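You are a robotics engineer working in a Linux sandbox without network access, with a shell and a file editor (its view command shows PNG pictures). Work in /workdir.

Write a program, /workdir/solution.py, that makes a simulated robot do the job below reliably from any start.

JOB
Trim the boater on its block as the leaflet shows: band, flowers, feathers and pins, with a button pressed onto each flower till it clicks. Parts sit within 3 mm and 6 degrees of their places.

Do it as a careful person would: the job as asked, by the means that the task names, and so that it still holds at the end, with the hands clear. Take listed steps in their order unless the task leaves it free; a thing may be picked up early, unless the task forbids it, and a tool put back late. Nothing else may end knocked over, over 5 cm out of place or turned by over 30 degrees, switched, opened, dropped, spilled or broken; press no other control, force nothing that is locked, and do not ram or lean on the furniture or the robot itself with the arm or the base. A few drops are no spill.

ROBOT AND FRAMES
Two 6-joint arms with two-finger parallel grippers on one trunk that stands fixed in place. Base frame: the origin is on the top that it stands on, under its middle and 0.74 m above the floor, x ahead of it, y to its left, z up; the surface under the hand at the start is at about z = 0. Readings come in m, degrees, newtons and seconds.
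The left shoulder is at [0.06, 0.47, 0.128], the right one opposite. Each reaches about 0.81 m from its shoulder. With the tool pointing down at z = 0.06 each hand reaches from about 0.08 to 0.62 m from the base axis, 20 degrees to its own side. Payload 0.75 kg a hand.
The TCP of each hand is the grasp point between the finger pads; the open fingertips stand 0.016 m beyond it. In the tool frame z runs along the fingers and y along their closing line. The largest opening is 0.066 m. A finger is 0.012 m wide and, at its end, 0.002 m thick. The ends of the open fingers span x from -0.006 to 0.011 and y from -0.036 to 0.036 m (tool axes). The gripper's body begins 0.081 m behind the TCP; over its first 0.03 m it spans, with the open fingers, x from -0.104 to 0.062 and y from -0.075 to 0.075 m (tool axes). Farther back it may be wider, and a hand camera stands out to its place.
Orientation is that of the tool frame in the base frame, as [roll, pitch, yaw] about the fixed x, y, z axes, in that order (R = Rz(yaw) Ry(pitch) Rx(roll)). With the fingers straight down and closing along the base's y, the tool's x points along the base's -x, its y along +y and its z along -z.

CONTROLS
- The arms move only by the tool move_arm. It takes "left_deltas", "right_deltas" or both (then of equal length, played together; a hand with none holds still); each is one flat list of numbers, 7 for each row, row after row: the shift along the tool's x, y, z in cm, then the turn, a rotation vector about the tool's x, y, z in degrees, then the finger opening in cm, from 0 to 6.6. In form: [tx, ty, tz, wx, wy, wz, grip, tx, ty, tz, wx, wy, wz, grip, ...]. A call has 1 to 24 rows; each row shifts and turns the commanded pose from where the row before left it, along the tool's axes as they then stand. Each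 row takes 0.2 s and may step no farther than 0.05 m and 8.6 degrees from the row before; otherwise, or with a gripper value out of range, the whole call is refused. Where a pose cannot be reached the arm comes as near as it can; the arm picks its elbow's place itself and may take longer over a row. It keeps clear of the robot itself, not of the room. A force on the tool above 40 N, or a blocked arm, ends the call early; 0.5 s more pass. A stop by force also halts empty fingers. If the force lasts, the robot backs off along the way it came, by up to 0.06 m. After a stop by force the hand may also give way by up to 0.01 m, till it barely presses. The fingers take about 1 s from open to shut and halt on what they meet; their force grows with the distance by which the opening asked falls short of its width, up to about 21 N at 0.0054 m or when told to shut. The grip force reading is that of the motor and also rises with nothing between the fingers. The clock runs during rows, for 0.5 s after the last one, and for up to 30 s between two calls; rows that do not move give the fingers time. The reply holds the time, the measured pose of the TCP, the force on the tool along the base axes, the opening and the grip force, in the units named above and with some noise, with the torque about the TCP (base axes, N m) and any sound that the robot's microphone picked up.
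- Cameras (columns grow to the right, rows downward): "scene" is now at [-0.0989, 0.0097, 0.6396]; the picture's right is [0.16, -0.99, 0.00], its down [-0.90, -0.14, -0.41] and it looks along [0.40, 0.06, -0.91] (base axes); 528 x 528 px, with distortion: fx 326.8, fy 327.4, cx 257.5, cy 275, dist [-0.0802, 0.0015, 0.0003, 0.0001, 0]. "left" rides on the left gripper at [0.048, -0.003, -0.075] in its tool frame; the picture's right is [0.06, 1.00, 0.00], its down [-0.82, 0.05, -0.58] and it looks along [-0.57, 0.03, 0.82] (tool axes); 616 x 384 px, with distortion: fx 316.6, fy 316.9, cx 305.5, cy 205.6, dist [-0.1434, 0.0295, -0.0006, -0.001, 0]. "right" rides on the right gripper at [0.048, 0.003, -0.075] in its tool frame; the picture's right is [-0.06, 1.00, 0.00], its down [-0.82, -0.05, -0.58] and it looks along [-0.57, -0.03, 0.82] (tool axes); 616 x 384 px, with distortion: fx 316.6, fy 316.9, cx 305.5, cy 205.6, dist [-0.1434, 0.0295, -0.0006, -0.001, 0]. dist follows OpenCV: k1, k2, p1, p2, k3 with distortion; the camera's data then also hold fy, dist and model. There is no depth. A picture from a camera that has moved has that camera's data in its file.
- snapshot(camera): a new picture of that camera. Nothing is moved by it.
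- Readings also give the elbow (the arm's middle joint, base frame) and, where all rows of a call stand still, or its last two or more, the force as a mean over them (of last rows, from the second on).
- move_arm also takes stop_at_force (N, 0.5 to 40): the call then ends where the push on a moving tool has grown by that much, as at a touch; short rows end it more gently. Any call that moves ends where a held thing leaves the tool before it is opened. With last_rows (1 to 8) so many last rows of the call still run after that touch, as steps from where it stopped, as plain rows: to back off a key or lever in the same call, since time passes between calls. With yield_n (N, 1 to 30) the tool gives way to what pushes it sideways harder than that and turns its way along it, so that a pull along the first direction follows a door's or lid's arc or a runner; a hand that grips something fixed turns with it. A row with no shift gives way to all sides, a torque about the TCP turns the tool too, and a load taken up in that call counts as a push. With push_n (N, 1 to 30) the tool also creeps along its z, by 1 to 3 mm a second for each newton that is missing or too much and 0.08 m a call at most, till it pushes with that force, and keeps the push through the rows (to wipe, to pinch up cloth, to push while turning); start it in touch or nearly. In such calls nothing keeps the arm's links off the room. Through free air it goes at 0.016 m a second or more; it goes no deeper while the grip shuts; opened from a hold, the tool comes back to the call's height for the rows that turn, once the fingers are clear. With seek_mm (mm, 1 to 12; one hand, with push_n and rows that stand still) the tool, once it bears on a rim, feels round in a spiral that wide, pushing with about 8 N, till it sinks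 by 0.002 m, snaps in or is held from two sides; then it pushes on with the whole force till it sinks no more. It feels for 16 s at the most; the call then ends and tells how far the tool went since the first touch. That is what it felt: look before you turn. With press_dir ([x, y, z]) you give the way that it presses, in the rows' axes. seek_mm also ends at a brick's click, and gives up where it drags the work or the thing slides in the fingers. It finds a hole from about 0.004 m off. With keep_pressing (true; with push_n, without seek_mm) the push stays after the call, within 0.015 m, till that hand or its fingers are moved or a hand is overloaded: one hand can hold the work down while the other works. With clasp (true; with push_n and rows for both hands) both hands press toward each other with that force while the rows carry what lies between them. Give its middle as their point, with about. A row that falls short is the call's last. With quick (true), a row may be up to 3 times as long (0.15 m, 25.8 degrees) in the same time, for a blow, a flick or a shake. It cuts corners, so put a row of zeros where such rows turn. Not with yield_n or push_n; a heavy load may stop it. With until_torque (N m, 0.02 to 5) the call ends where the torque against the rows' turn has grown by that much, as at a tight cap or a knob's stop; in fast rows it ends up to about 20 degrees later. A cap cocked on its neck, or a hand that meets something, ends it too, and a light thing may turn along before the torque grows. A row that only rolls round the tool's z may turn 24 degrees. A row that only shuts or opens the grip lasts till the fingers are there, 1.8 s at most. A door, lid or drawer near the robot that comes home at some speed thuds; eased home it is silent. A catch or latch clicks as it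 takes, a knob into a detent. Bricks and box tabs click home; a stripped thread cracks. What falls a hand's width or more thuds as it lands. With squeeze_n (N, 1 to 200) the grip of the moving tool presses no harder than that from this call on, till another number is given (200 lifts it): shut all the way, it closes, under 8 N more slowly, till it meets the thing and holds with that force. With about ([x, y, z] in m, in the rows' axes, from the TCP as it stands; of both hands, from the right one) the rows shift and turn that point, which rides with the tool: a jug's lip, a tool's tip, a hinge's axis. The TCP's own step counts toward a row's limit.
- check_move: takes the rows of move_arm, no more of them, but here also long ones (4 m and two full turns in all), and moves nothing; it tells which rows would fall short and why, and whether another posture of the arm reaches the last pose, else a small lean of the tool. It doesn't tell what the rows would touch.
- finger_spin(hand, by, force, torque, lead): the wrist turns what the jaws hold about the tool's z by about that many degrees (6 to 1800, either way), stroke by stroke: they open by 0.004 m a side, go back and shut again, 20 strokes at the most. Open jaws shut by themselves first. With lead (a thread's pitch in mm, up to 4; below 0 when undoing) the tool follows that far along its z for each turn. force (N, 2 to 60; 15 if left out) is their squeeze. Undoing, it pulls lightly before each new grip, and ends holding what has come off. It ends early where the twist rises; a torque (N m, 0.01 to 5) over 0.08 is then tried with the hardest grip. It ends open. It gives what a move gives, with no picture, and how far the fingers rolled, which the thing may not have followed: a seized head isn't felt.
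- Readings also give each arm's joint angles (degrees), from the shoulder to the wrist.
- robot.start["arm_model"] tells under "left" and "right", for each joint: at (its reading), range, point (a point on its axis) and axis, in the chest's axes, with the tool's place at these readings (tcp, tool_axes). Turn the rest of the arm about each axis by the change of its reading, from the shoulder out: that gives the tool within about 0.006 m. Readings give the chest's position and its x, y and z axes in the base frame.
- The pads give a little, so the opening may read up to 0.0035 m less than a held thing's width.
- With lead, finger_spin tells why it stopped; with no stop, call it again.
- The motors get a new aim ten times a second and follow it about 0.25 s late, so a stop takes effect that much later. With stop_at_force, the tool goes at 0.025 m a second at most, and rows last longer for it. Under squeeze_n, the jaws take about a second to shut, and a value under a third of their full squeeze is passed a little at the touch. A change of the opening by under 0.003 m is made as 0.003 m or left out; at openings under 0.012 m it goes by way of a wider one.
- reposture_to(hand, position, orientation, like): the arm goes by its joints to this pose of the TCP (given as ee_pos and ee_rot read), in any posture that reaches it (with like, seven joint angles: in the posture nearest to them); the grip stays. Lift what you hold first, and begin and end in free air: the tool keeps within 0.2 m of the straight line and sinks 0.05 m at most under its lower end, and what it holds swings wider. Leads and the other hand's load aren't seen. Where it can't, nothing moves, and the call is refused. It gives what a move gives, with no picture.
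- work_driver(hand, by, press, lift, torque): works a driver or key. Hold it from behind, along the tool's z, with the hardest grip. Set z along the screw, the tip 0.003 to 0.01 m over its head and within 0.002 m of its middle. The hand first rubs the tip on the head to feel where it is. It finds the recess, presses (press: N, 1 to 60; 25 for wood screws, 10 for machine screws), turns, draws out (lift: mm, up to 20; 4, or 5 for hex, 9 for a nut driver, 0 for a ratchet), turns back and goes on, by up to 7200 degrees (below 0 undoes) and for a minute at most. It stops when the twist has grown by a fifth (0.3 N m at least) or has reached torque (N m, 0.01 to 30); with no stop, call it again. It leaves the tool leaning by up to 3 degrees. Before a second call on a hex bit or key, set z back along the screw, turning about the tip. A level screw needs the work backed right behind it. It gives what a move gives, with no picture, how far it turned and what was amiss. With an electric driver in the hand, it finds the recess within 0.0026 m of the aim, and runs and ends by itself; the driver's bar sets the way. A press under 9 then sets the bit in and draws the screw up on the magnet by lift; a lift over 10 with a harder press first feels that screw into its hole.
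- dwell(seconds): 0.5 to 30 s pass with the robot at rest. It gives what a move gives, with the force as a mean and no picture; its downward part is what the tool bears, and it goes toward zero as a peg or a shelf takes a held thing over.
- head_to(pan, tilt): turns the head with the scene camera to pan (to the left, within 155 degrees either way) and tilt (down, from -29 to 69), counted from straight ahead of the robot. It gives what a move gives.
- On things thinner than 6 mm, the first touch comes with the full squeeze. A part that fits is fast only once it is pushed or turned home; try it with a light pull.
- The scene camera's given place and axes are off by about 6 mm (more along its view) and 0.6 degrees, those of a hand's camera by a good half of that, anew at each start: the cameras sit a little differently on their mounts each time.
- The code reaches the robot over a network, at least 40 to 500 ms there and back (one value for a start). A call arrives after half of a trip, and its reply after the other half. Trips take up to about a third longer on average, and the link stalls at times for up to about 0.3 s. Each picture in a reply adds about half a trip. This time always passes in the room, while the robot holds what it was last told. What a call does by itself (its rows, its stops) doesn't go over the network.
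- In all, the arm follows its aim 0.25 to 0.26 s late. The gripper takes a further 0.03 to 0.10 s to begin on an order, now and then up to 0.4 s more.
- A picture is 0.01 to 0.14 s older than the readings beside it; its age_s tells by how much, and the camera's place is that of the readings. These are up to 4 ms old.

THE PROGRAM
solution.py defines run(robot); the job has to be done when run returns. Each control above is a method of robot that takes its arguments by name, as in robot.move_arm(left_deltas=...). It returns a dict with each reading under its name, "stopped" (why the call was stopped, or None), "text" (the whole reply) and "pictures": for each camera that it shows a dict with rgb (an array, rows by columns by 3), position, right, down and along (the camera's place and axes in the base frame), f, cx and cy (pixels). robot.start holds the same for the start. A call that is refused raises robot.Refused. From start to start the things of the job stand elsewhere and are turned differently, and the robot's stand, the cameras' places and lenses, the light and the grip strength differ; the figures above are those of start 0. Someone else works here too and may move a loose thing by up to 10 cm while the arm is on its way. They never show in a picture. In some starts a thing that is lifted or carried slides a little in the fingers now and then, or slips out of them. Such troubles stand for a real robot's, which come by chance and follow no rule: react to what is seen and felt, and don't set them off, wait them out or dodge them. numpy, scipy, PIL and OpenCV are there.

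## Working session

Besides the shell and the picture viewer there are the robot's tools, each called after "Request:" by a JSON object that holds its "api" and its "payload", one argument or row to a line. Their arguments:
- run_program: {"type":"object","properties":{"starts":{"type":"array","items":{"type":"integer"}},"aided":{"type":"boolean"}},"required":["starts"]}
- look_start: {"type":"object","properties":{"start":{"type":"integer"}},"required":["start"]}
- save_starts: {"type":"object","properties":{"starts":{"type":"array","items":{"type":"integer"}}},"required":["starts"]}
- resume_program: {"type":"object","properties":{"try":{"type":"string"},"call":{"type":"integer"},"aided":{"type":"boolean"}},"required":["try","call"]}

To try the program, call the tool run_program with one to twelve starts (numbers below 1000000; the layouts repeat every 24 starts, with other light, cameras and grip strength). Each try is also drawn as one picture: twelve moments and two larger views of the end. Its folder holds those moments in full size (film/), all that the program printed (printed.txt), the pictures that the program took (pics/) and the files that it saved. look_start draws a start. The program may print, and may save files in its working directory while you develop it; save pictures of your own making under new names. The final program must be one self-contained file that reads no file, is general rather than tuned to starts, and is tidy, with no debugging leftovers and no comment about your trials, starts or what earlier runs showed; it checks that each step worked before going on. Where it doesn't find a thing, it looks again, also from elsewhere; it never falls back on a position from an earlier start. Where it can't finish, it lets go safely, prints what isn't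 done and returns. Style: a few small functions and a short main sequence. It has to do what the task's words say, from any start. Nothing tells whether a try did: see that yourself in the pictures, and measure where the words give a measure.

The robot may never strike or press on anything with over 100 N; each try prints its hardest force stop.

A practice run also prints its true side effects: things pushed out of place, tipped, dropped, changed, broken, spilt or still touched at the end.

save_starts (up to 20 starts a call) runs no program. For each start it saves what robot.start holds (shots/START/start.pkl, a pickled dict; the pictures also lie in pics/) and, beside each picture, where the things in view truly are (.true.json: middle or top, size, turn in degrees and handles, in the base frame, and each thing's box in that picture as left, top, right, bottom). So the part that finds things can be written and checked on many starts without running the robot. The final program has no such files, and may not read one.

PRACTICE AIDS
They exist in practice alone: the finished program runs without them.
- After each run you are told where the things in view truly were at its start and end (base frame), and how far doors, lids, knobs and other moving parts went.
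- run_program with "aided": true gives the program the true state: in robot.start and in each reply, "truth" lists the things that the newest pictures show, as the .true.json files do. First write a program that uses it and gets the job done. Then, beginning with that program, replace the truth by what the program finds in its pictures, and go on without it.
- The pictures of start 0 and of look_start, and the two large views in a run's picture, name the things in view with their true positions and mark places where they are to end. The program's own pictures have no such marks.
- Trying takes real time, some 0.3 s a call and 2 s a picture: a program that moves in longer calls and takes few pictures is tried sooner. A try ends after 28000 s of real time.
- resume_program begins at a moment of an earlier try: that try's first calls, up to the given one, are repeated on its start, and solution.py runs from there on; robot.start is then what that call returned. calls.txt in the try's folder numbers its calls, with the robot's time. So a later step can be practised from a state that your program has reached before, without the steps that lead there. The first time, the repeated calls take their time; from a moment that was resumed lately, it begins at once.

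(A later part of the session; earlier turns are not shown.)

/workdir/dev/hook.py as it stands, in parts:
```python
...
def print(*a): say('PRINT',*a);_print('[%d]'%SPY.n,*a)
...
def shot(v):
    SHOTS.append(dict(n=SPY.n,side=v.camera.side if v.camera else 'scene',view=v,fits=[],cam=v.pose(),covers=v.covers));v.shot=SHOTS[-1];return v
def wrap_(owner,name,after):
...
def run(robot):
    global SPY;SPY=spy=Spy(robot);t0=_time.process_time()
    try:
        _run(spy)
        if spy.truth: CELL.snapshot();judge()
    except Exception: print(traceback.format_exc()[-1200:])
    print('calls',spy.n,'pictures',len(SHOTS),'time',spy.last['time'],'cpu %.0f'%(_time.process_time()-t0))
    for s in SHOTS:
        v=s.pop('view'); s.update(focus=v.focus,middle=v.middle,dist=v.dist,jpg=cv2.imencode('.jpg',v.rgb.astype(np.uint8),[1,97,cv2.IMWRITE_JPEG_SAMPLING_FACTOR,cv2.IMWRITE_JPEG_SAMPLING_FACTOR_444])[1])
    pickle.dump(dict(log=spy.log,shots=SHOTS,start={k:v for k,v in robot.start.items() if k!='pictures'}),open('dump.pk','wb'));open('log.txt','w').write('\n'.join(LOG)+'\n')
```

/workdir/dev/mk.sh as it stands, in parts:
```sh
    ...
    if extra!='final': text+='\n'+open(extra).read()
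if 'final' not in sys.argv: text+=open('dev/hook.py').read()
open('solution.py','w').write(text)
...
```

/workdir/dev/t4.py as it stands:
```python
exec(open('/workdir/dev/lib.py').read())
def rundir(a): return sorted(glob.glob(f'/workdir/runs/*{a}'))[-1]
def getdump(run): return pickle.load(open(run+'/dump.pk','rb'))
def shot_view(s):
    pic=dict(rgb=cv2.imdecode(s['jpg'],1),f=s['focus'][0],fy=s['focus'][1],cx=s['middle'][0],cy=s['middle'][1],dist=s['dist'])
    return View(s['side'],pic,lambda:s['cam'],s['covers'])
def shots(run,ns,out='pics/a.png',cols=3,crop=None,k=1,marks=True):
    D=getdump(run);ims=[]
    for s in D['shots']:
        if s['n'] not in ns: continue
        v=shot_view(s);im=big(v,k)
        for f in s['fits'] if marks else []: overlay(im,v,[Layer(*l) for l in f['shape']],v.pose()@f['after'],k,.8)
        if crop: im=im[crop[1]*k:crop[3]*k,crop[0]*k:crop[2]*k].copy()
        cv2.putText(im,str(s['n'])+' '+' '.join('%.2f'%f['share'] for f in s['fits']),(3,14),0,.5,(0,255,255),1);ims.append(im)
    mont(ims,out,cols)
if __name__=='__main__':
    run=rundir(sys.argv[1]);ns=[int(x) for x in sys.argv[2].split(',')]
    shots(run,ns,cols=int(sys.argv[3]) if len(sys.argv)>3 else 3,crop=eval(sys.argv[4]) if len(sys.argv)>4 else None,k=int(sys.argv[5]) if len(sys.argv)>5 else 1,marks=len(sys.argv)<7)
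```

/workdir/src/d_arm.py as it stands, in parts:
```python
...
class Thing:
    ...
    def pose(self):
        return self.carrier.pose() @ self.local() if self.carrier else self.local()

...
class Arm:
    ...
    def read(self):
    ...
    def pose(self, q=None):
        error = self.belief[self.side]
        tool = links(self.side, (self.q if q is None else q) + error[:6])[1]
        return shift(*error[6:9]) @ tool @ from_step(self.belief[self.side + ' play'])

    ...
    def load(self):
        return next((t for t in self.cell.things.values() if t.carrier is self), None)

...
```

```bash
cd /workdir; cat dev/t9.py | head -30; python3 dev/t9.py 028_start100 330 440 | cut -c1-260; python3 dev/t4.py 028_start100 337,347,351,353,357,364 3
```

```text
# the hat's believed pose and the fits, shot by shot
exec(open('/workdir/dev/t4.py').read().split("if __name__")[0])
D=getdump(rundir(sys.argv[1]));a,b=int(sys.argv[2]),int(sys.argv[3]);hats={};h=None
for n,_,_,r in D['log']:
    h=([t for t in r.get('truth') or [] if 'boater' in t['name']] or [h])[0];hats[n]=h
for s in D['shots']:
    if a<=s['n']<=b and s['fits']:
        H=s['fits'][0]['world']
        print(s['n'],s['side'][0],place(H),'%.1f'%heading(H),hats[s['n']]['centre'],hats[s['n']]['yaw'],' | '.join('%.2f %.1f r%.1f %s'%(f['share'],norm(place(f['after']-f['before'])),to_step(inv(f['before'])@f['after'])[5],place(inv(H)@f['world'])) for f in s['fits']))
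333 l [346.4 127.7  -1.2] -1.0 [0.343, 0.12, 0.055] -90.0 1.00 1.1 r-0.1 [0. 0. 0.] | 0.00 0.0 r0.0 [-61.1 -88.4  25.6] | 0.00 0.0 r-0.0 [-96.  -34.4  25.8] | 0.00 0.0 r-0.0 [-95.9  34.1  26. ] | 0.00 0.0 r0.0 [-60.9  88.   25.4] | 0.00 0.0 r0.0 [-0.1 -2.2 24.
337 l [345.7 128.1  -1.3] 0.5 [0.343, 0.12, 0.055] -90.0 0.97 1.2 r1.6 [0. 0. 0.] | 0.00 0.0 r-0.0 [-61.1 -88.4  25.6] | 0.00 0.0 r0.0 [-96.  -34.4  25.8] | 0.88 0.6 r-0.1 [-96.1  34.5  26. ] | 0.93 0.7 r0.6 [-61.2  88.5  25.9] | 0.98 0.2 r0.5 [-0.3 -1.8 24.4]
342 l [345.5 128.2  -1.2] 0.4 [0.343, 0.12, 0.055] -90.0 0.89 0.4 r0.0 [-0. -0.  0.] | 0.11 0.0 r0.0 [-61.1 -88.4  25.6] | 0.00 0.0 r0.0 [-96.  -34.4  25.8] | 0.84 0.5 r0.0 [-96.1  34.3  26. ] | 0.89 0.2 r0.2 [-61.3  88.3  25.9] | 0.94 0.1 r-0.0 [-0.4 -1.9 24.
347 l [345.4 128.2  -1.2] 0.4 [0.343, 0.12, 0.055] -90.0 0.85 0.3 r0.0 [ 0. -0. -0.] | 0.12 0.0 r-0.0 [-61.1 -88.4  25.6] | 0.00 0.0 r-0.0 [-96.  -34.4  25.8] | 0.82 0.3 r-0.0 [-96.1  34.3  26. ] | 0.85 0.2 r0.0 [-61.3  88.4  26. ] | 0.93 0.1 r-0.0 [-0.4 -1.9 
351 l [344.7 128.1  -1.3] -3.4 [0.343, 0.12, 0.055] -90.0 0.75 0.7 r-3.7 [0. 0. 0.] | 0.06 0.0 r-0.0 [-61.1 -88.4  25.6] | 0.00 0.0 r0.0 [-96.  -34.4  25.8] | 0.48 0.0 r0.0 [-96.   34.2  26. ] | 0.32 0.0 r0.0 [-61.4  88.3  25.9] | 0.93 0.4 r-0.0 [-0.6 -1.7 24.
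353 l [344.8 128.3  -1.3] -2.8 [0.343, 0.12, 0.055] -90.0 0.86 0.7 r0.6 [-0.  0.  0.] | 0.00 0.0 r-0.0 [-61.1 -88.4  25.6] | 0.00 0.0 r-0.0 [-96.  -34.4  25.8] | 0.34 0.0 r-0.0 [-96.   34.2  26. ] | 0.29 0.0 r-0.0 [-61.4  88.3  25.9] | 1.00 0.5 r2.7 [-0.5 -2.2
357 l [345.1 128.4  -1.4] -2.8 [0.343, 0.12, 0.055] -90.0 0.89 0.8 r0.0 [0. 0. 0.] | 0.07 0.0 r0.0 [-61.1 -88.4  25.6] | 0.00 0.0 r0.0 [-96.  -34.4  25.8] | 0.35 0.0 r-0.0 [-96.   34.2  26. ] | 0.28 0.0 r0.0 [-61.4  88.3  25.9] | 1.00 0.2 r0.2 [-0.4 -2.2 24.4]
360 l [344.9 128.3  -1.5] -2.7 [0.343, 0.12, 0.055] -90.0 0.88 0.5 r-0.0 [0. 0. 0.] | 0.03 0.0 r0.0 [-61.1 -88.4  25.6] | 0.00 0.0 r-0.0 [-96.  -34.4  25.8] | 0.35 0.0 r-0.0 [-96.   34.2  26. ] | 0.23 0.0 r-0.0 [-61.4  88.3  25.9] | 0.92 0.1 r0.0 [-0.4 -2.2 24
364 l [344.3 128.2  -1.5] -5.4 [0.343, 0.12, 0.055] -90.0 0.88 0.7 r-2.6 [-0.  0.  0.] | 0.03 0.0 r0.0 [-61.1 -88.4  25.6] | 0.00 0.0 r0.0 [-96.  -34.4  25.8] | 0.31 0.0 r-0.0 [-96.   34.2  26. ] | 0.26 0.0 r-0.0 [-61.4  88.3  25.9] | 0.79 0.3 r0.0 [-0.3 -2.4 
366 l [344.3 128.2  -1.6] -5.4 [0.343, 0.12, 0.055] -90.0 0.84 0.3 r-0.0 [0. 0. 0.] | 0.00 0.0 r-0.0 [-61.1 -88.4  25.6] | 0.00 0.0 r0.0 [-96.  -34.4  25.8] | 0.30 0.0 r-0.0 [-96.   34.2  26. ] | 0.21 0.0 r0.0 [-61.3  88.3  25.9] | 0.91 0.4 r2.1 [-0.2 -2.8 24.
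372 l [344.3 128.2  -1.6] -5.3 [0.343, 0.12, 0.055] -90.0 0.00 0.0 r0.0 [ 0. -0. -0.] | 0.00 0.0 r-0.0 [-61.1 -88.4  25.6] | 0.00 0.0 r0.0 [-96.  -34.4  25.8] | 0.00 0.0 r-0.0 [-96.   34.2  26. ] | 0.00 0.0 r0.0 [-61.3  88.3  25.9] | 0.00 0.0 r0.0 [-0.2 -2.8 2
377 l [344.3 128.2  -1.6] -5.3 [0.343, 0.12, 0.055] -90.0 0.00 0.0 r0.0 [ 0. -0.  0.] | 0.00 0.0 r0.0 [-61.1 -88.4  25.6] | 0.00 0.0 r0.0 [-96.  -34.4  25.8] | 0.00 0.0 r0.0 [-96.   34.2  26. ] | 0.00 0.0 r-0.0 [-61.3  88.3  25.9] | 0.00 0.0 r0.0 [-0.2 -2.8 24
380 l [344.3 128.2  -1.6] -5.3 [0.343, 0.12, 0.055] -90.0 0.00 0.0 r-0.0 [0. 0. 0.] | 0.00 0.0 r-0.0 [-61.1 -88.4  25.6] | 0.00 0.0 r-0.0 [-96.  -34.4  25.8] | 0.00 0.0 r0.0 [-96.   34.2  26. ] | 0.00 0.0 r0.0 [-61.3  88.3  25.9] | 0.00 0.0 r-0.0 [-0.2 -2.8 24
382 l [344.3 128.2  -1.6] -5.3 [0.343, 0.12, 0.055] -90.0 0.00 0.0 r-0.0 [ 0. -0.  0.] | 0.00 0.0 r-0.0 [-61.1 -88.4  25.6] | 0.00 0.0 r0.0 [-96.  -34.4  25.8] | 0.00 0.0 r0.0 [-96.   34.2  26. ] | 0.00 0.0 r-0.0 [-61.3  88.3  25.9] | 0.00 0.0 r-0.0 [-0.2 -2.8
387 l [344.3 128.2  -1.6] -5.3 [0.343, 0.12, 0.055] -90.0 0.00 0.0 r-0.0 [0. 0. 0.] | 0.00 0.0 r0.0 [-61.1 -88.4  25.6] | 0.00 0.0 r-0.0 [-96.  -34.4  25.8] | 0.00 0.0 r-0.0 [-96.   34.2  26. ] | 0.00 0.0 r-0.0 [-61.3  88.3  25.9] | 0.00 0.0 r-0.0 [-0.2 -2.8 2
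389 l [345.6 127.4  -1.5] -5.3 [0.343, 0.12, 0.055] -90.0 1.00 2.0 r-0.1 [ 0. -0. -0.] | 0.97 0.2 r3.0 [-207.7 -157.2    1.1]
391 l [345.6 127.4  -1.5] -5.3 [0.343, 0.12, 0.055] -90.0 0.00 0.0 r-0.0 [ 0.  0. -0.] | 0.00 0.0 r0.0 [-61.1 -88.4  25.6] | 0.00 0.0 r0.0 [-96.  -34.4  25.8] | 0.00 0.0 r-0.0 [-96.   34.2  26. ] | 0.00 0.0 r0.0 [-61.3  88.3  25.9] | 0.00 0.0 r-0.0 [-0.2 -2.8 
403 l [345.5 127.3  -1.5] -5.3 [0.343, 0.12, 0.055] -90.0 0.00 0.0 r0.0 [ 0.  0. -0.] | 0.00 0.0 r0.0 [-61.1 -88.4  25.6] | 0.00 0.0 r-0.0 [-96.  -34.4  25.8] | 0.00 0.0 r0.0 [-96.   34.2  26. ] | 0.00 0.0 r0.0 [-61.3  88.3  25.9] | 0.00 0.0 r0.0 [-0.2 -2.8 24
407 l [344.8 128.1  -1.8] -6.8 [0.343, 0.12, 0.055] -90.0 0.90 2.0 r-1.6 [0. 0. 0.] | 0.00 0.0 r0.0 [-61.1 -88.4  25.6] | 0.00 0.0 r-0.0 [-96.  -34.4  25.8] | 0.23 0.0 r-0.0 [-96.   34.2  26. ] | 0.15 0.0 r0.0 [-61.3  88.3  25.9] | 0.96 1.6 r2.3 [ 1.2 -2.2 24.
412 l [344.7 128.1  -1.7] -6.7 [0.343, 0.12, 0.055] -90.0 0.93 0.3 r0.1 [0. 0. 0.] | 0.00 0.0 r0.0 [-61.1 -88.4  25.6] | 0.00 0.0 r0.0 [-96.  -34.4  25.8] | 0.33 0.0 r-0.0 [-96.   34.2  26. ] | 0.10 0.0 r0.0 [-61.3  88.3  26. ] | 0.95 0.2 r-0.0 [ 1.1 -2.2 24.6
418 l [344.6 128.1  -1.7] -6.7 [0.343, 0.12, 0.055] -90.0 0.89 0.2 r-0.0 [0. 0. 0.] | 0.05 0.0 r-0.0 [-61.1 -88.4  25.6] | 0.00 0.0 r0.0 [-96.  -34.4  25.8] | 0.28 0.0 r0.0 [-96.   34.2  26. ] | 0.14 0.0 r-0.0 [-61.3  88.3  26. ] | 1.00 0.1 r-0.0 [ 1.  -2.1 24
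422 l [343.  128.1  -1.7] -9.8 [0.342, 0.12, 0.055] -89.0 0.80 1.7 r-3.1 [0. 0. 0.] | 0.13 0.0 r0.0 [-61.1 -88.4  25.6] | 0.00 0.0 r-0.0 [-96.  -34.4  25.8] | 0.21 0.0 r-0.0 [-96.   34.2  26. ] | 0.18 0.0 r-0.0 [-61.3  88.3  26. ] | 1.00 0.2 r-0.0 [ 0.9 -2.  2
424 l [343.2 128.1  -1.8] -10.3 [0.341, 0.12, 0.055] -89.0 0.88 0.5 r-0.5 [ 0. -0. -0.] | 0.00 0.0 r-0.0 [-61.1 -88.4  25.6] | 0.00 0.0 r0.0 [-96.  -34.4  25.8] | 0.15 0.0 r-0.0 [-96.   34.2  26. ] | 0.21 0.0 r-0.0 [-61.3  88.3  26. ] | 0.94 0.4 r3.8 [ 1.2 -2.
427 l [343.  128.2  -1.8] -10.3 [0.341, 0.12, 0.055] -89.0 0.89 0.6 r-0.1 [0. 0. 0.] | 0.00 0.0 r-0.0 [-61.1 -88.4  25.6] | 0.00 0.0 r0.0 [-96.  -34.4  25.8] | 0.10 0.0 r-0.0 [-96.   34.2  26. ] | 0.13 0.0 r0.0 [-61.3  88.3  26. ] | 0.87 0.2 r0.1 [ 1.3 -2.1 24
431 l [343.  128.1  -1.9] -10.3 [0.341, 0.12, 0.055] -89.0 0.88 0.2 r-0.0 [ 0. -0. -0.] | 0.05 0.0 r-0.0 [-61.1 -88.4  25.6] | 0.00 0.0 r0.0 [-96.  -34.4  25.8] | 0.13 0.0 r0.0 [-96.   34.2  26. ] | 0.10 0.0 r0.0 [-61.3  88.3  26. ] | 0.88 0.1 r0.0 [ 1.4 -2.1 
435 l [342.8 128.1  -1.9] -13.0 [0.341, 0.12, 0.055] -89.0 0.78 0.2 r-2.7 [0. 0. 0.] | 0.05 0.0 r0.0 [-61.1 -88.4  25.6] | 0.00 0.0 r-0.0 [-96.  -34.4  25.8] | 0.14 0.0 r0.0 [-96.   34.2  26. ] | 0.12 0.0 r0.0 [-61.3  88.3  26. ] | 1.00 0.3 r-0.0 [ 1.7 -1.9 24
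437 l [342.7 128.1  -1.9] -12.8 [0.341, 0.12, 0.055] -89.0 0.91 0.4 r0.1 [ 0. -0.  0.] | 0.00 0.0 r-0.0 [-61.1 -88.4  25.6] | 0.00 0.0 r0.0 [-96.  -34.4  25.8] | 0.15 0.0 r-0.0 [-96.   34.2  26. ] | 0.10 0.0 r0.0 [-61.3  88.3  26. ] | 1.00 0.5 r2.6 [ 2.2 -1.9 
```

View /workdir/pics/a.png

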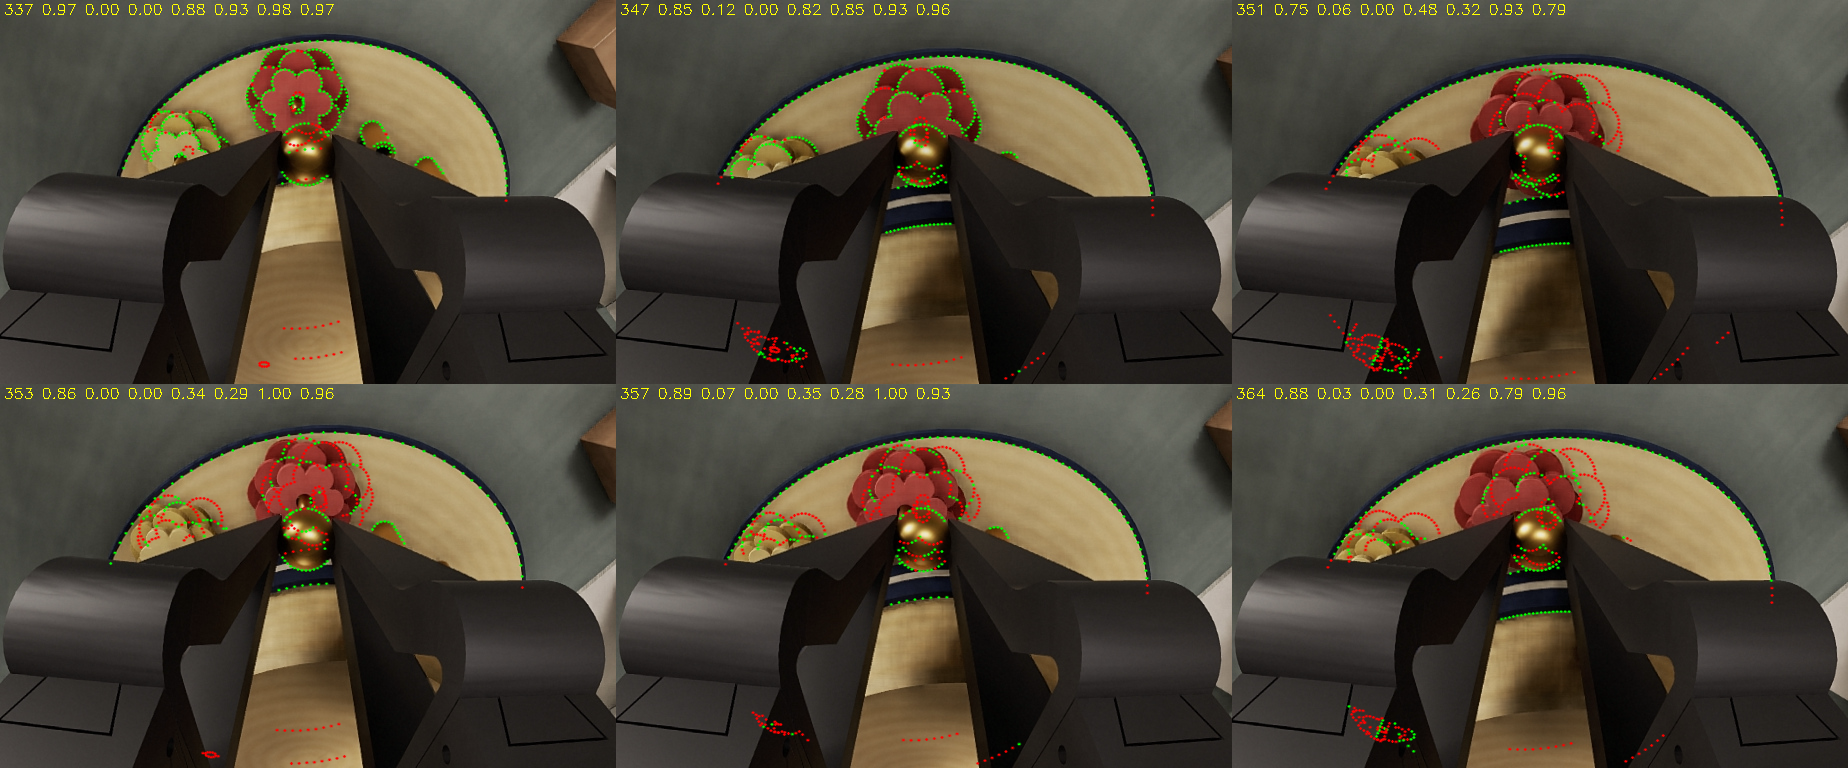

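```bash
cd /workdir; python3 - <<'P'
import pickle
for s in (0,7,12):
    d=pickle.load(open(f'shots/{s}/start.pkl','rb'));print(s,d['left_ee_pos'])
P
cat > solution.py <<'P'
import time, numpy as np, resource
def run(robot):
    x=robot.start['left_ee_pos'][0]
    print(x,[resource.getrlimit(r) for r in (resource.RLIMIT_CPU,resource.RLIMIT_AS,resource.RLIMIT_DATA)],flush=True)
    if abs(x-0.2878)<0.002:
        for i in range(40):
            t=time.process_time()
            while time.process_time()-t<15: sum(range(10000))
            r=robot.dwell(seconds=0.5)
            if i%4==3: print('cpu',i,r['time'],time.process_time(),flush=True)
        keep=[]
        for i in range(20):
            keep.append(np.ones(100*2**20,np.uint8));print('mem',i,flush=True)
    else:
        for i in range(130):
            r=robot.dwell(seconds=30)
            if i%10==9: print('dwell',i,r['time'],flush=True)
P
```

```text
0 [0.2878, 0.2059, 0.2922]
7 [0.3232, 0.1414, 0.2497]
12 [0.3223, 0.1437, 0.2504]
```

Request:
{"api": "run_program", "payload": {
  "starts": [0,7],
  "aided": true
}}

```text
start 0: the program ran to its end; ended at 644 s after 40 calls; force stops 0; side effects: none; picture: runs/029_start0/film.png
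truly, at the start (base frame, m): navy hat band middle [0.162, 0.279, 0.013], turned -178.0 degrees; green feather middle [0.352, 0.391, 0.07], turned -83.0 degrees; pearl hat pin middle [0.362, 0.292, 0.038], turned -83.0 degrees; purple feather middle [0.358, 0.341, 0.07], turned -83.0 degrees; pearl hat pin middle [0.368, 0.242, 0.038], turned -83.0 degrees; red felt flower middle [0.157, -0.089, 0.006], turned -156.0 degrees; yellow felt flower middle [0.096, 0.114, 0.006], turned -107.0 degrees; pink felt flower middle [0.046, -0.182, 0.006], turned -106.0 degrees; blue felt flower middle [0.196, -0.249, 0.006], turned 85.0 degrees; gilt press button middle [0.227, -0.194, 0.007], turned 107.0 degrees; gilt press button middle [0.267, -0.234, 0.007], turned -24.0 degrees; gilt press button middle [0.379, -0.23, 0.007], turned 63.0 degrees; gilt press button middle [0.291, -0.19, 0.007], turned 103.0 degrees; plain boater middle [0.292, 0.02, 0.055], turned -90.0 degrees; leaflet middle [0.537, -0.153, 0.133], turned -92.0 degrees; feather holder middle [0.359, 0.316, 0.014], turned -83.0 degrees
truly, at the end (base frame, m): navy hat band middle [0.162, 0.279, 0.013], turned -178.0 degrees; green feather middle [0.352, 0.391, 0.07], turned -83.0 degrees; pearl hat pin middle [0.362, 0.292, 0.038], turned -83.0 degrees; purple feather middle [0.358, 0.341, 0.07], turned -83.0 degrees; pearl hat pin middle [0.368, 0.242, 0.038], turned -83.0 degrees; red felt flower middle [0.157, -0.089, 0.006], turned -156.0 degrees; yellow felt flower middle [0.096, 0.114, 0.006], turned -107.0 degrees; pink felt flower middle [0.046, -0.182, 0.006], turned -106.0 degrees; blue felt flower middle [0.196, -0.249, 0.006], turned 85.0 degrees; gilt press button middle [0.227,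 -0.194, 0.007], turned 107.0 degrees; gilt press button middle [0.267, -0.234, 0.007], turned -24.0 degrees; gilt press button middle [0.379, -0.23, 0.007], turned 63.0 degrees; gilt press button middle [0.291, -0.19, 0.007], turned 103.0 degrees; plain boater middle [0.292, 0.02, 0.055], turned -90.0 degrees; leaflet middle [0.537, -0.153, 0.133], turned -92.0 degrees; feather holder middle [0.359, 0.316, 0.014], turned -83.0 degrees
0.2878 [(-1, -1), (-1, -1), (-1, -1)]
cpu 3 64.4 60.125614299
cpu 7 128.9 120.142795214
cpu 11 193.3 180.159371531
cpu 15 257.7 240.178838745
cpu 19 322.2 300.199895972
cpu 23 386.6 360.219512361
cpu 27 451.1 420.239429831
cpu 31 515.5 480.25884685
cpu 35 580.0 540.276146539
cpu 39 644.4 600.296107243
mem 0
mem 1
mem 2
mem 3
mem 4
mem 5
mem 6
mem 7
mem 8
mem 9
mem 10
mem 11
mem 12
mem 13
mem 14
mem 15
mem 16
mem 17
mem 18
mem 19

start 7: the program ran to its end; ended at 3986 s after 130 calls; force stops 0; side effects: none; picture: runs/029_start7/film.png
truly, at the start (base frame, m): navy hat band middle [0.212, 0.291, 0.013], turned 95.0 degrees; green feather middle [0.39, 0.434, 0.07], turned -86.0 degrees; pearl hat pin middle [0.396, 0.334, 0.038], turned -86.0 degrees; purple feather middle [0.394, 0.384, 0.07], turned -86.0 degrees; pearl hat pin middle [0.399, 0.284, 0.038], turned -86.0 degrees; red felt flower middle [0.09, -0.207, 0.006], turned -154.0 degrees; yellow felt flower middle [0.395, -0.247, 0.006], turned 3.0 degrees; pink felt flower middle [0.172, -0.228, 0.006], turned -72.0 degrees; blue felt flower middle [0.13, 0.015, 0.006], turned -39.0 degrees; gilt press button middle [0.458, -0.218, 0.007], turned -130.0 degrees; gilt press button middle [0.12, -0.098, 0.007], turned 81.0 degrees; gilt press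 button middle [0.457, -0.354, 0.007], turned -103.0 degrees; gilt press button middle [0.159, -0.064, 0.007], turned -108.0 degrees; plain boater middle [0.342, 0.02, 0.055], turned -90.0 degrees; leaflet middle [0.601, -0.141, 0.133], turned -89.0 degrees; feather holder middle [0.394, 0.359, 0.014], turned -86.0 degrees
truly, at the end (base frame, m): navy hat band middle [0.212, 0.291, 0.013], turned 95.0 degrees; green feather middle [0.39, 0.434, 0.07], turned -86.0 degrees; pearl hat pin middle [0.396, 0.334, 0.038], turned -86.0 degrees; purple feather middle [0.394, 0.384, 0.07], turned -86.0 degrees; pearl hat pin middle [0.399, 0.284, 0.038], turned -86.0 degrees; red felt flower middle [0.09, -0.207, 0.006], turned -154.0 degrees; yellow felt flower middle [0.395, -0.247, 0.006], turned 3.0 degrees; pink felt flower middle [0.172, -0.228, 0.006], turned -72.0 degrees; blue felt flower middle [0.13, 0.015, 0.006], turned -39.0 degrees; gilt press button middle [0.458, -0.218, 0.007], turned -130.0 degrees; gilt press button middle [0.12, -0.098, 0.007], turned 81.0 degrees; gilt press button middle [0.457, -0.354, 0.007], turned -103.0 degrees; gilt press button middle [0.159, -0.064, 0.007], turned -108.0 degrees; plain boater middle [0.342, 0.02, 0.055], turned -90.0 degrees; leaflet middle [0.601, -0.141, 0.133], turned -89.0 degrees; feather holder middle [0.394, 0.359, 0.014], turned -86.0 degrees
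0.3232 [(-1, -1), (-1, -1), (-1, -1)]
dwell 9 306.6
dwell 19 613.2
dwell 29 919.7
dwell 39 1226.4
dwell 49 1533.0
dwell 59 1839.6
dwell 69 2146.2
dwell 79 2452.9
dwell 89 2759.4
dwell 99 3066.0
dwell 109 3372.7
dwell 119 3679.3
dwell 129 3985.9
```

```bash
cd /workdir; free -m; cat /sys/fs/cgroup/memory.max /sys/fs/cgroup/memory.events /sys/fs/cgroup/memory.peak 2>/dev/null; df -h /workdir | tail -1; ls runs/028_start100/pics | tail -3; grep snapshot runs/028_start100/calls.txt | tail -2; ls -la --time-style=full-iso runs/028_start*/printed.txt; dmesg 2>/dev/null | tail -3
```

```text
               total        used        free      shared  buff/cache   available
Mem:            3984         280        3763          13         128        3703
Swap:              0           0           0
/dev/vda        252G  3.7G   78G   5% /
866_left.png
869_scene.json
869_scene.png
808 1345.4 s snapshot
811 1353.4 s snapshot
-rw-r--r-- 1 agent agent 953 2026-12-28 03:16:26.216647838 +0000 runs/028_start100/printed.txt
-rw-r--r-- 1 agent agent 418 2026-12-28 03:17:09.108649647 +0000 runs/028_start103/printed.txt
-rw-r--r-- 1 agent agent 352 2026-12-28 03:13:49.704641236 +0000 runs/028_start105/printed.txt
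-rw-r--r-- 1 agent agent 417 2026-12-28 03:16:37.324648306 +0000 runs/028_start106/printed.txt
-rw-r--r-- 1 agent agent 344 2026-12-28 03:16:40.128648424 +0000 runs/028_start107/printed.txt
-rw-r--r-- 1 agent agent 511 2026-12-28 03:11:06.172634339 +0000 runs/028_start108/printed.txt
-rw-r--r-- 1 agent agent 345 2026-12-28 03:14:33.840643098 +0000 runs/028_start59/printed.txt
-rw-r--r-- 1 agent agent 935 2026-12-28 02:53:48.384590566 +0000 runs/028_start61/printed.txt
```

```bash
cd /workdir; python3 - <<'P'
s=open('dev/hook.py').read()
s=s.replace("SHOTS.append(dict(n=SPY.n,side=v.camera.side if v.camera else 'scene',view=v,fits=[],cam=v.pose(),covers=v.covers));v.shot=SHOTS[-1];return v",
"SHOTS.append(dict(n=SPY.n,side=v.camera.side if v.camera else 'scene',fits=[],cam=v.pose(),covers=v.covers,focus=v.focus,middle=v.middle,dist=v.dist,jpg=cv2.imencode('.jpg',v.rgb.astype(np.uint8),[1,97,cv2.IMWRITE_JPEG_SAMPLING_FACTOR,cv2.IMWRITE_JPEG_SAMPLING_FACTOR_444])[1]));v.shot=SHOTS[-1];return v")
a=s.index("    for s in SHOTS:\n        v=s.pop");b=s.index("    pickle.dump(dict(log")
s=s[:a]+s[b:]
s=s.replace("'cpu %.0f'%(_time.process_time()-t0))","'cpu %.0f'%(_time.process_time()-t0),'MB',__import__('resource').getrusage(0).ru_maxrss//1024)")
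open('dev/hook.py','w').write(s)
P
cat > dev/t12.py <<'P'
# raw pictures of a run by call number: run from to cols [crop zoom]
import sys,glob,cv2,numpy as np
run,a,b,cols=sys.argv[1],int(sys.argv[2]),int(sys.argv[3]),int(sys.argv[4])
calls=[int(l.split()[0]) for l in open(f'/workdir/runs/{run}/calls.txt') if 'snapshot' in l]
pics=sorted(glob.glob(f'/workdir/runs/{run}/pics/*.png'),key=lambda p:int(p.split('/')[-1].split('_')[0]))[-len(calls):]
T=[]
for n,p in zip(calls,pics):
    if a<=n<=b:
        im=cv2.resize(cv2.imread(p),(616,384))
        if len(sys.argv)>5:
            x0,y0,x1,y1=map(int,sys.argv[5].split(','));z=float(sys.argv[6]);im=cv2.resize(im[y0:y1,x0:x1],None,fx=z,fy=z,interpolation=cv2.INTER_CUBIC)
        cv2.putText(im,str(n),(4,14),0,0.5,(0,255,255),1);T.append(im)
T+=[T[0]*0]*(-len(T)%cols)
cv2.imwrite('/workdir/pics/a.png',np.vstack([np.hstack(T[i:i+cols]) for i in range(0,len(T),cols)]))
P
python3 dev/t12.py 028_start108 385 424 5 150,20,470,260 1.1; sed -n 385,424p runs/028_start108/calls.txt | tr '\n' ';'
```

```text
385 740.0 s move_arm;386 740.3 s snapshot;387 742.3 s move_arm;388 743.6 s move_arm;389 745.2 s move_arm;390 746.8 s move_arm;391 748.9 s move_arm;392 750.3 s move_arm;393 752.3 s move_arm;394 752.5 s snapshot;395 755.4 s move_arm;396 760.2 s move_arm;397 762.1 s move_arm;398 762.4 s snapshot;399 764.9 s move_arm;400 766.3 s move_arm;401 767.9 s move_arm;402 769.4 s move_arm;403 769.7 s snapshot;404 772.2 s move_arm;405 773.7 s move_arm;406 775.1 s move_arm;407 775.4 s snapshot;408 777.8 s move_arm;409 779.4 s move_arm;410 780.8 s move_arm;411 781.0 s snapshot;412 784.1 s move_arm;413 785.9 s move_arm;414 787.3 s move_arm;415 789.2 s move_arm;416 789.5 s snapshot;417 796.2 s move_arm;418 798.0 s move_arm;419 798.3 s snapshot;420 801.5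 s move_arm;421 801.7 s snapshot;422 805.9 s move_arm;423 806.1 s snapshot;424 810.2 s move_arm;
```

View /workdir/pics/a.png

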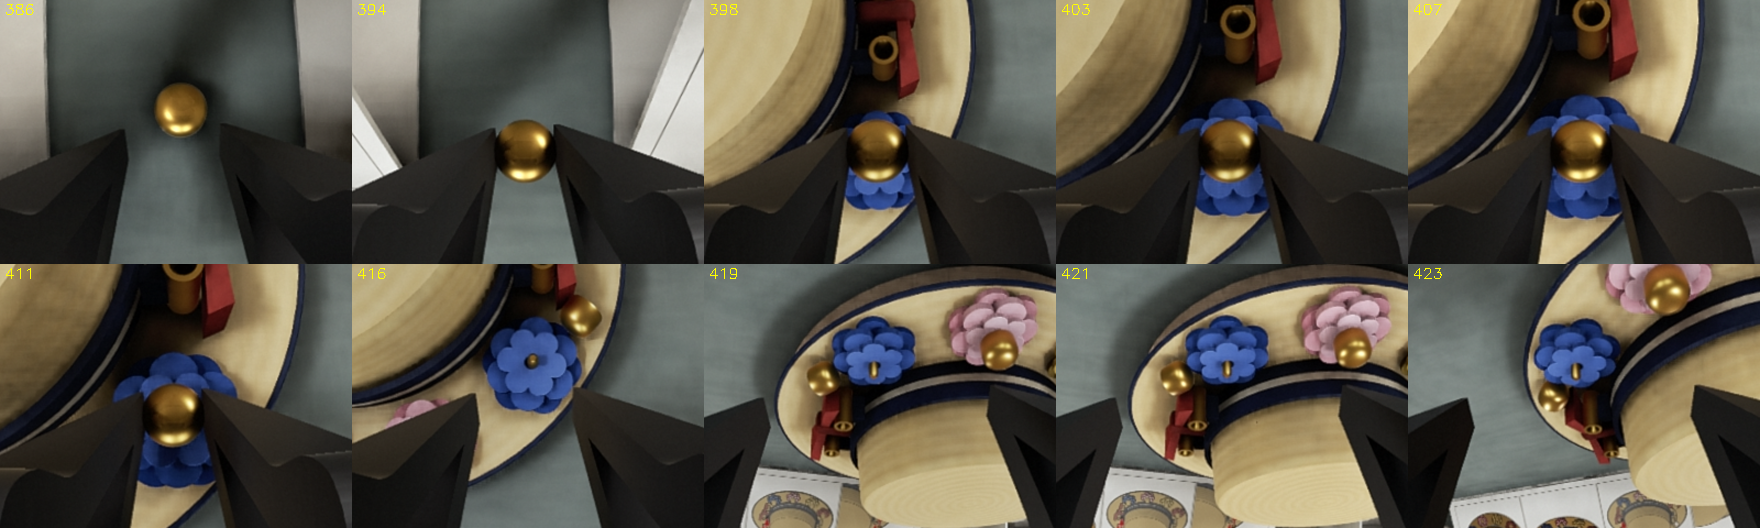

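```bash
cd /workdir; for r in 028_start59 028_start100 028_start103 028_start105 028_start106 028_start107; do echo $r; grep -E "rest.* band |straight.*band" runs/$r/log.txt | sed -E 's/rest [0-9. ()]*//' | cut -c1-150; grep "hat yaw" runs/$r/printed.txt | cut -c1-420; done; awk -F'[][]' -v a=40 -v b=80 '$2>=a&&$2<=b' runs/028_start100/log.txt | cut -c1-200
```

```text
028_start59
[52]    band [ 98.3 132.4  -1.3] yaw 180.0 tilt 0.6 TRUE [ 95. 133.  13.] 178.0 0 off 
[98]    band [292.9 -30.1  24.3] yaw -89.5 tilt 0.3 TRUE [292. -34.  38.] -90.0 0 off [-0.1 -0.2 -0.7 -0.2  0.2  0.2]
[506]    band [293.8 -30.9  23. ] yaw -88.7 tilt 0.1 TRUE [292. -34.  38.] -89.0 0 off [ 0.2  0.7 -1.3 -0.3  0.1  0.4]
[728] hat yaw 1 | bba -0,-1,0 y0 t0 | rfl -1,1,0 y0 t0 | yfl 0,0,0 y0 t0 | pfl -1,1,0 y-1 t0 | bfl -1,0,0 y0 t0 | rbu 0,1,0 y0 t0 | ybu -1,0,0 y0 t0 | pbu -1,1,0 y0 t0 | bbu -1,0,0 y0 t0 | fpi -1,1,-0 y0 t0 | spi -1,0,-0 y0 t0 | gfe 0,-0,0 y-1 t0 | pfe 0,-0,0 y-1 t1
028_start100
[66]    band [344.2 127.   24.6] yaw -90.3 tilt 0.2 TRUE [343. 115.  38.] -91.0 0 off [ 1.3  0.6 -0.5 -0.1  0.3 -0.9]
[80]    band [343.2 126.9  24.5] yaw -89.6 tilt 0.1 TRUE [342. 115.  38.] -90.0 0 off [ 1.4 -0.2 -0.6 -0.   0.2 -0.2]
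[80]  straightened band True
[811] hat yaw 2 | bba 1,-3,0 y-2 t0 | rfl -0,-0,0 y5 t0 | yfl -0,0,0 y0 t0 | pfl -1,-0,0 y-1 t0 | bfl -1,-1,0 y0 t0 | rbu -157,-222,-37 y0 t0 BAD
028_start103
[55]    band [ 95.9 160.7  -0.1] yaw 0.0 tilt 0.5 TRUE [ 95. 152.  13.] 1.0 0 off 
[103]    band [344.9  25.6  24.3] yaw -90.3 tilt 0.3 TRUE [342.  16.  38.] -90.0 0 off [-0.   0.3 -0.6 -0.2  0.2  0.2]
[529]    band [345.6  24.5  23.1] yaw -93.5 tilt 0.6 TRUE [342.  15.  38.] -93.0 0 off [ 0.5  0.9 -0.9 -0.1  0.1 -3. ]
[544]    band [343.2  23.6  23.5] yaw -91.5 tilt 0.6 TRUE [341.  14.  38.] -91.0 0 off [ 1.3 -0.9 -0.5 -0.1  0.3 -1.3]
[544]  straightened band False
[558]    band [343.6  23.2  23.6] yaw -90.3 tilt 0.5 TRUE [341.  14.  38.] -90.0 0 off [ 1.8 -0.6 -0.4 -0.1  0.2 -0.2]
[558]  straightened band True
[781] hat yaw 1 | bba -1,-2,0 y-1 t0 | rfl -1,2,0 y-1 t0 | yfl -1,1,0 y-1 t0 | pfl -2,1,0 y-1 t0 | bfl -2,0,0 y-3 t0 | rbu 0,2,0 y0 t0 | ybu -1,1,0 y0 t0 | pbu -1,1,0 y0 t0 | bbu -1,0,0 y0 t0 | fpi -0,-2,-0 y0 t0 | spi -0,-2,-0 y0 t0 | gfe -3,-0,0 y-2 t0 | pfe -2,-2,0 y3 t0
028_start105
[52]    band [123.6 132.4  -0.7] yaw -180.0 tilt 1.0 TRUE [121. 138.  13.] 178.0 0 off 
[100]    band [336.9 -36.6  24.5] yaw -90.4 tilt 0.2 TRUE [341. -34.  38.] -90.0 0 off [ 0.1 -0.7 -0.6 -0.   0.3 -0.2]
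[484]    band [338.4 -36.2  23.4] yaw -90.6 tilt 0.3 TRUE [341. -33.  38.] -90.0 0 off [ 0.5  0.1 -1.4 -0.2  0.1  0. ]
[712] hat yaw 0 | bba -1,-2,0 y0 t0 | rfl 1,-0,0 y0 t0 | yfl -0,-0,0 y0 t0 | pfl -0,-1,0 y-1 t0 | bfl -0,0,0 y1 t0 | rbu 1,-0,0 y0 t0 | ybu -0,-0,0 y0 t0 | pbu -0,0,0 y0 t0 | bbu -0,-1,0 y0 t0 | fpi 0,-2,-0 y0 t0 | spi 0,-2,-0 y0 t0 | gfe -2,-2,0 y-1 t0 | pfe -1,-2,0 y0 t0
028_start106
[69]    band [324.3  24.4  24.4] yaw -89.8 tilt 0.3 TRUE [343.  17.  38.] -90.0 0 off [ 0.3  0.3 -0.6 -0.2 -0.  -0.1]
[488]    band [326.   23.4  24.6] yaw -90.3 tilt 0.2 TRUE [344.  16.  38.] -90.0 0 off [ 1.5  1.5 -0.1  0.4 -0.3 -0.1]
[727] hat yaw 0 | bba 0,-0,0 y-1 t0 | rfl -0,2,0 y0 t0 | yfl -0,1,0 y-3 t0 | pfl -1,0,0 y-1 t0 | bfl -1,0,0 y-2 t0 | rbu -0,1,0 y0 t0 | ybu -0,1,0 y0 t0 | pbu -1,1,0 y0 t0 | bbu -1,0,0 y0 t0 | fpi -36,0,-0 y0 t0 BAD | spi 2,0,-0 y0 t0 | gfe -1,0,0 y-3 t0 | pfe -1,-1,0 y-2 t0
028_start107
[50]    band [ 99.1 131.    1.8] yaw -177.8 tilt 1.5 TRUE [ 93. 130.  13.] -176.0 0 off 
[97]    band [290.3 -27.7  24.9] yaw -90.4 tilt 0.3 TRUE [292. -33.  38.] -90.0 0 off [ 0.1 -0.2 -0.7 -0.2 -0.1 -0.1]
[465]    band [291.6 -27.4  23.2] yaw -89.8 tilt 0.3 TRUE [292. -33.  38.] -90.0 0 off [ 0.1  0.9 -1.6  0.1 -0.1 -3.6]
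[480]    band [290.1 -28.9  23.8] yaw -87.3 tilt 0.2 TRUE [291. -34.  38.] -87.0 0 off [ 1.8 -1.1 -0.9  0.  -0.   2. ]
[480]  straightened band False
[494]    band [292.2 -29.2  24.1] yaw -88.1 tilt 0.3 TRUE [293. -35.  38.] -88.0 0 off [ 1.7  0.8 -0.6 -0.1  0.   1.6]
[494]  straightened band False
[509]    band [291.7 -29.1  24. ] yaw -88.8 tilt 0.3 TRUE [292. -35.  38.] -89.0 0 off [ 1.3  0.1 -0.8 -0.1  0.   1.1]
[509]  straightened band True
[744] hat yaw 1 | bba -0,-1,0 y0 t0 | rfl 0,1,0 y-1 t0 | yfl 0,1,0 y0 t0 | pfl -1,1,0 y-1 t0 | bfl -1,0,0 y-2 t0 | rbu 1,1,0 y0 t0 | ybu 0,0,0 y0 t0 | pbu 0,1,0 y0 t0 | bbu 0,0,0 y0 t0 | fpi -0,1,-0 y0 t0 | spi -1,-1,-0 y0 t0 | gfe 1,-0,0 y-4 t0 | pfe 1,-1,0 y-3 t0
[41]    descend left 1.7 [ 0.  -0.  -1.8  0.2  0.  -0.1] [1.1, -1.5, 3.3]
[42]    hold l 1.00(0.1) 0.94(0.1) band [343.7 128.2 100.8] yaw -89.5 tilt 0.2 TRUE [342. 117. 114.] -90.0 0 | in hand [-0.6 -0.3  0.4  0.1 -0.1 -0.2] w48.3
[44]    descend left 0.3 [ 0.4  0.1 -0.3  0.2 -0.  -0. ] [0.8, -1.6, 3.2]
[45]    hold l 1.00(0.2) 0.95(0.1) band [343.7 128.6  92.3] yaw -89.5 tilt 0.2 TRUE [342. 117. 106.] -90.0 0 | in hand [-0.6 -0.3  0.3  0.1 -0.  -0.2] w48.3
[53]    descend left 1.9 [ 0.3  0.  -1.5  0.2 -0.2 -0. ] [0.8, -1.4, 3.0]
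[54]    hold l 0.99(0.4) 0.98(1.0) band [343.5 128.1  48.2] yaw -89.5 tilt 0.2 TRUE [342. 117.  62.] -90.0 0 | in hand [-0.6 -0.3 -0.5  0.1  0.3 -0.2] w48.3
[57]    descend left 1.2 [ 0.5 -0.8 -1.6  0.2  0.2 -0. ] [2.3, -2.0, 3.4]
[58]    hold l 1.00(0.1) 0.94(0.5) band [342.9 128.7  34.2] yaw -89.5 tilt 0.4 TRUE [341. 117.  49.] -90.0 0 | in hand [-0.6 -0.3 -0.7  0.   0.4 -0.2] w48.3
[60]    descend left -0.1 [-0.4  0.7 -0.6  0.1  0.5  0.1] [0.8, -1.9, 2.0]
[61]    hold l 1.00(0.3) 0.94(0.4) band [344.4 128.   27.5] yaw -89.6 tilt 0.4 TRUE [343. 116.  42.] -90.0 0 | in hand [-0.6 -0.3 -0.6  0.   0.4 -0.2] w48.3
[66]    rest 1.00(0.2) 0.96(1.5) band [344.2 127.   24.6] yaw -90.3 tilt 0.2 TRUE [343. 115.  38.] -91.0 0 off [ 1.3  0.6 -0.5 -0.1  0.3 -0.9]
[66]  let go hat [342. 120.  55.] -90.0 0 band [343. 115.  38.] -91.0 0
[68]    glance l 1.00(0.1) 0.96(0.1) band [344.2 127.   24.5] yaw -90.4 tilt 0.2 TRUE [343. 115.  38.] -91.0 0
[70]    glance l 0.99(0.3) 0.97(0.0) band [344.1 126.9  24.4] yaw -90.4 tilt 0.2 TRUE [343. 115.  38.] -91.0 0
[74]    descend left -1.0 [ 0.5 -0.   1.1  0.4  0.3 -0.7] [2.7, -3.1, 2.0]
[75]  closed 48.3 [ 1.  -1.   2.3  0.4 -0.3 -0.7]
[80]    rest 1.00(0.3) 0.96(1.5) band [343.2 126.9  24.5] yaw -89.6 tilt 0.1 TRUE [342. 115.  38.] -90.0 0 off [ 1.4 -0.2 -0.6 -0.   0.2 -0.2]
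[80]  let go hat [342. 120.  55.] -90.0 0 band [342. 115.  38.] -90.0 0
[80]  straightened band True
[80] GRIP red flower left 1 3.4
```

```bash
cd /workdir; for r in 028_start59 028_start103 028_start105 028_start106 028_start107; do echo $r; grep -E "let go|GRIP" runs/$r/log.txt | awk '/GRIP/{g=$3" "$4" "$5" "$6" "$7;next}{printf "%s %s: ", $1,g; $1=$2=$3="";print}' | sed -E 's/ +/ /g; s/ 55.\]/]/; s/ 38.\]/]/; s/flower.s //' | awk '{k=$0;sub(/.*: /,"",k); if(k!=p)print; p=k}' | cut -c1-120; done
```

```text
028_start59
[52] band left 13 8.9 : hat [292. -30.] -90.0 0 band [ 95. 133. 13.] 178.0 0
[98] band left 2 1.7 : hat [292. -30.] -90.0 0 band [292. -34.] -90.0 0
[138] red flower right 0 6.0: hat [292. -30.] -90.0 0 band [292. -34.] -89.0 0
[215] pink flower right 0 2.4: hat [292. -31.] -89.0 0 band [292. -34.] -89.0 0
[545] first pin left 0 0.5: hat [292. -31.] -89.0 0 band [291. -34.] -89.0 0
[660] green feather left 3 8.8: hat [292. -31.] -89.0 0 band [291. -35.] -89.0 0
[710] purple feather left 3 7.5: hat [292. -31.] -89.0 0 band [292. -35.] -89.0 0
028_start103
[55] band left 16 10.5 : hat [342. 20.] -90.0 0 band [ 95. 152. 13.] 1.0 0
[103] band left 2 2.1 : hat [342. 20.] -90.0 0 band [342. 16.] -90.0 0
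[178] red flower left 0 2.6: hat [343. 19.] -90.0 0 band [343. 16.] -90.0 0
[405] yellow button left 1: hat [343. 19.] -90.0 0 band [343. 16.] -89.0 0
[452] pink button left 0: hat [342. 19.] -90.0 0 band [343. 15.] -93.0 0
[513] blue button right 0: hat [342. 19.] -90.0 0 band [342. 15.] -93.0 0
[544] blue button right 0: hat [342. 19.] -90.0 0 band [341. 14.] -91.0 0
[558] blue button right 0: hat [341. 20.] -89.0 0 band [341. 14.] -90.0 0
[757] purple feather left 3 7.2: hat [342. 20.] -89.0 0 band [341. 14.] -90.0 0
[774] purple feather left 3 7.2: hat [342. 19.] -89.0 0 band [341. 14.] -90.0 0
028_start105
[52] band left 17 8.9 : hat [342. -30.] -90.0 0 band [121. 138. 13.] 178.0 0
[100] band left 2 2.0 : hat [342. -30.] -90.0 0 band [341. -34.] -90.0 0
[174] yellow flower right 0 2.3: hat [342. -31.] -90.0 0 band [342. -34.] -90.0 0
[214] pink flower right 0 2.4: hat [343. -30.] -90.0 0 band [342. -34.] -90.0 0
[246] blue flower right 0 2.9: hat [342. -30.] -90.0 0 band [342. -33.] -90.0 0
[325] red button right 1: hat [342. -30.] -90.0 0 band [341. -34.] -90.0 0
[381] yellow button right 6: hat [342. -30.] -90.0 0 band [341. -33.] -90.0 0
[428] pink button right 0: hat [342. -29.] -90.0 0 band [341. -33.] -90.0 0
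[691] purple feather left 2 7.5: hat [342. -29.] -90.0 0 band [341. -34.] -90.0 0
028_start106
[69] band left 2 2.0 : hat [342. 21.] -90.0 0 band [343. 17.] -90.0 0
[144] yellow flower right 0 3.3: hat [343. 20.] -90.0 0 band [343. 17.] -90.0 0
[181] pink flower right 0 2.5: hat [343. 20.] -90.0 0 band [343. 16.] -90.0 0
[216] blue flower right 0 2.2: hat [343. 20.] -90.0 0 band [343. 17.] -90.0 0
[356] yellow button right 0: hat [343. 21.] -90.0 0 band [343. 16.] -91.0 0
[421] pink button right 0: hat [342. 20.] -90.0 0 band [343. 15.] -91.0 0
[470] blue button right 0: hat [342. 20.] -90.0 0 band [344. 16.] -90.0 0
[526] first pin left 0 0.6: hat [343. 20.] -90.0 0 band [343. 16.] -90.0 0
[561] second pin left 0 0.3: hat [343. 20.] -90.0 0 band [344. 16.] -91.0 0
[677] purple feather left 3 9.1: hat [343. 20.] -90.0 0 band [343. 16.] -91.0 0
028_start107
[50] band left 13 8.9 : hat [292. -30.] -90.0 0 band [ 93. 130. 13.] -176.0 0
[97] band left 2 1.7 : hat [292. -30.] -90.0 0 band [292. -33.] -90.0 0
[172] yellow flower right 0 2.3: hat [291. -30.] -90.0 0 band [291. -34.] -90.0 0
[208] pink flower right 0 2.4: hat [292. -31.] -89.0 0 band [292. -34.] -89.0 0
[285] red button right 0: hat [292. -30.] -90.0 0 band [292. -34.] -90.0 0
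[451] blue button right 6: hat [292. -30.] -90.0 0 band [292. -33.] -90.0 0
[480] blue button right 6: hat [292. -30.] -89.0 0 band [291. -34.] -87.0 0
[494] blue button right 6: hat [292. -30.] -89.0 0 band [293. -35.] -88.0 0
[509] blue button right 6: hat [292. -30.] -89.0 0 band [292. -35.] -89.0 0
[548] first pin left 0 0.5: hat [292. -30.] -89.0 0 band [292. -35.] -88.0 0
[639] green feather left 3 8.6: hat [292. -30.] -89.0 0 band [292. -33.] -89.0 0
[719] purple feather left 3 7.2: hat [292. -30.] -89.0 0 band [292. -34.] -89.0 0
```

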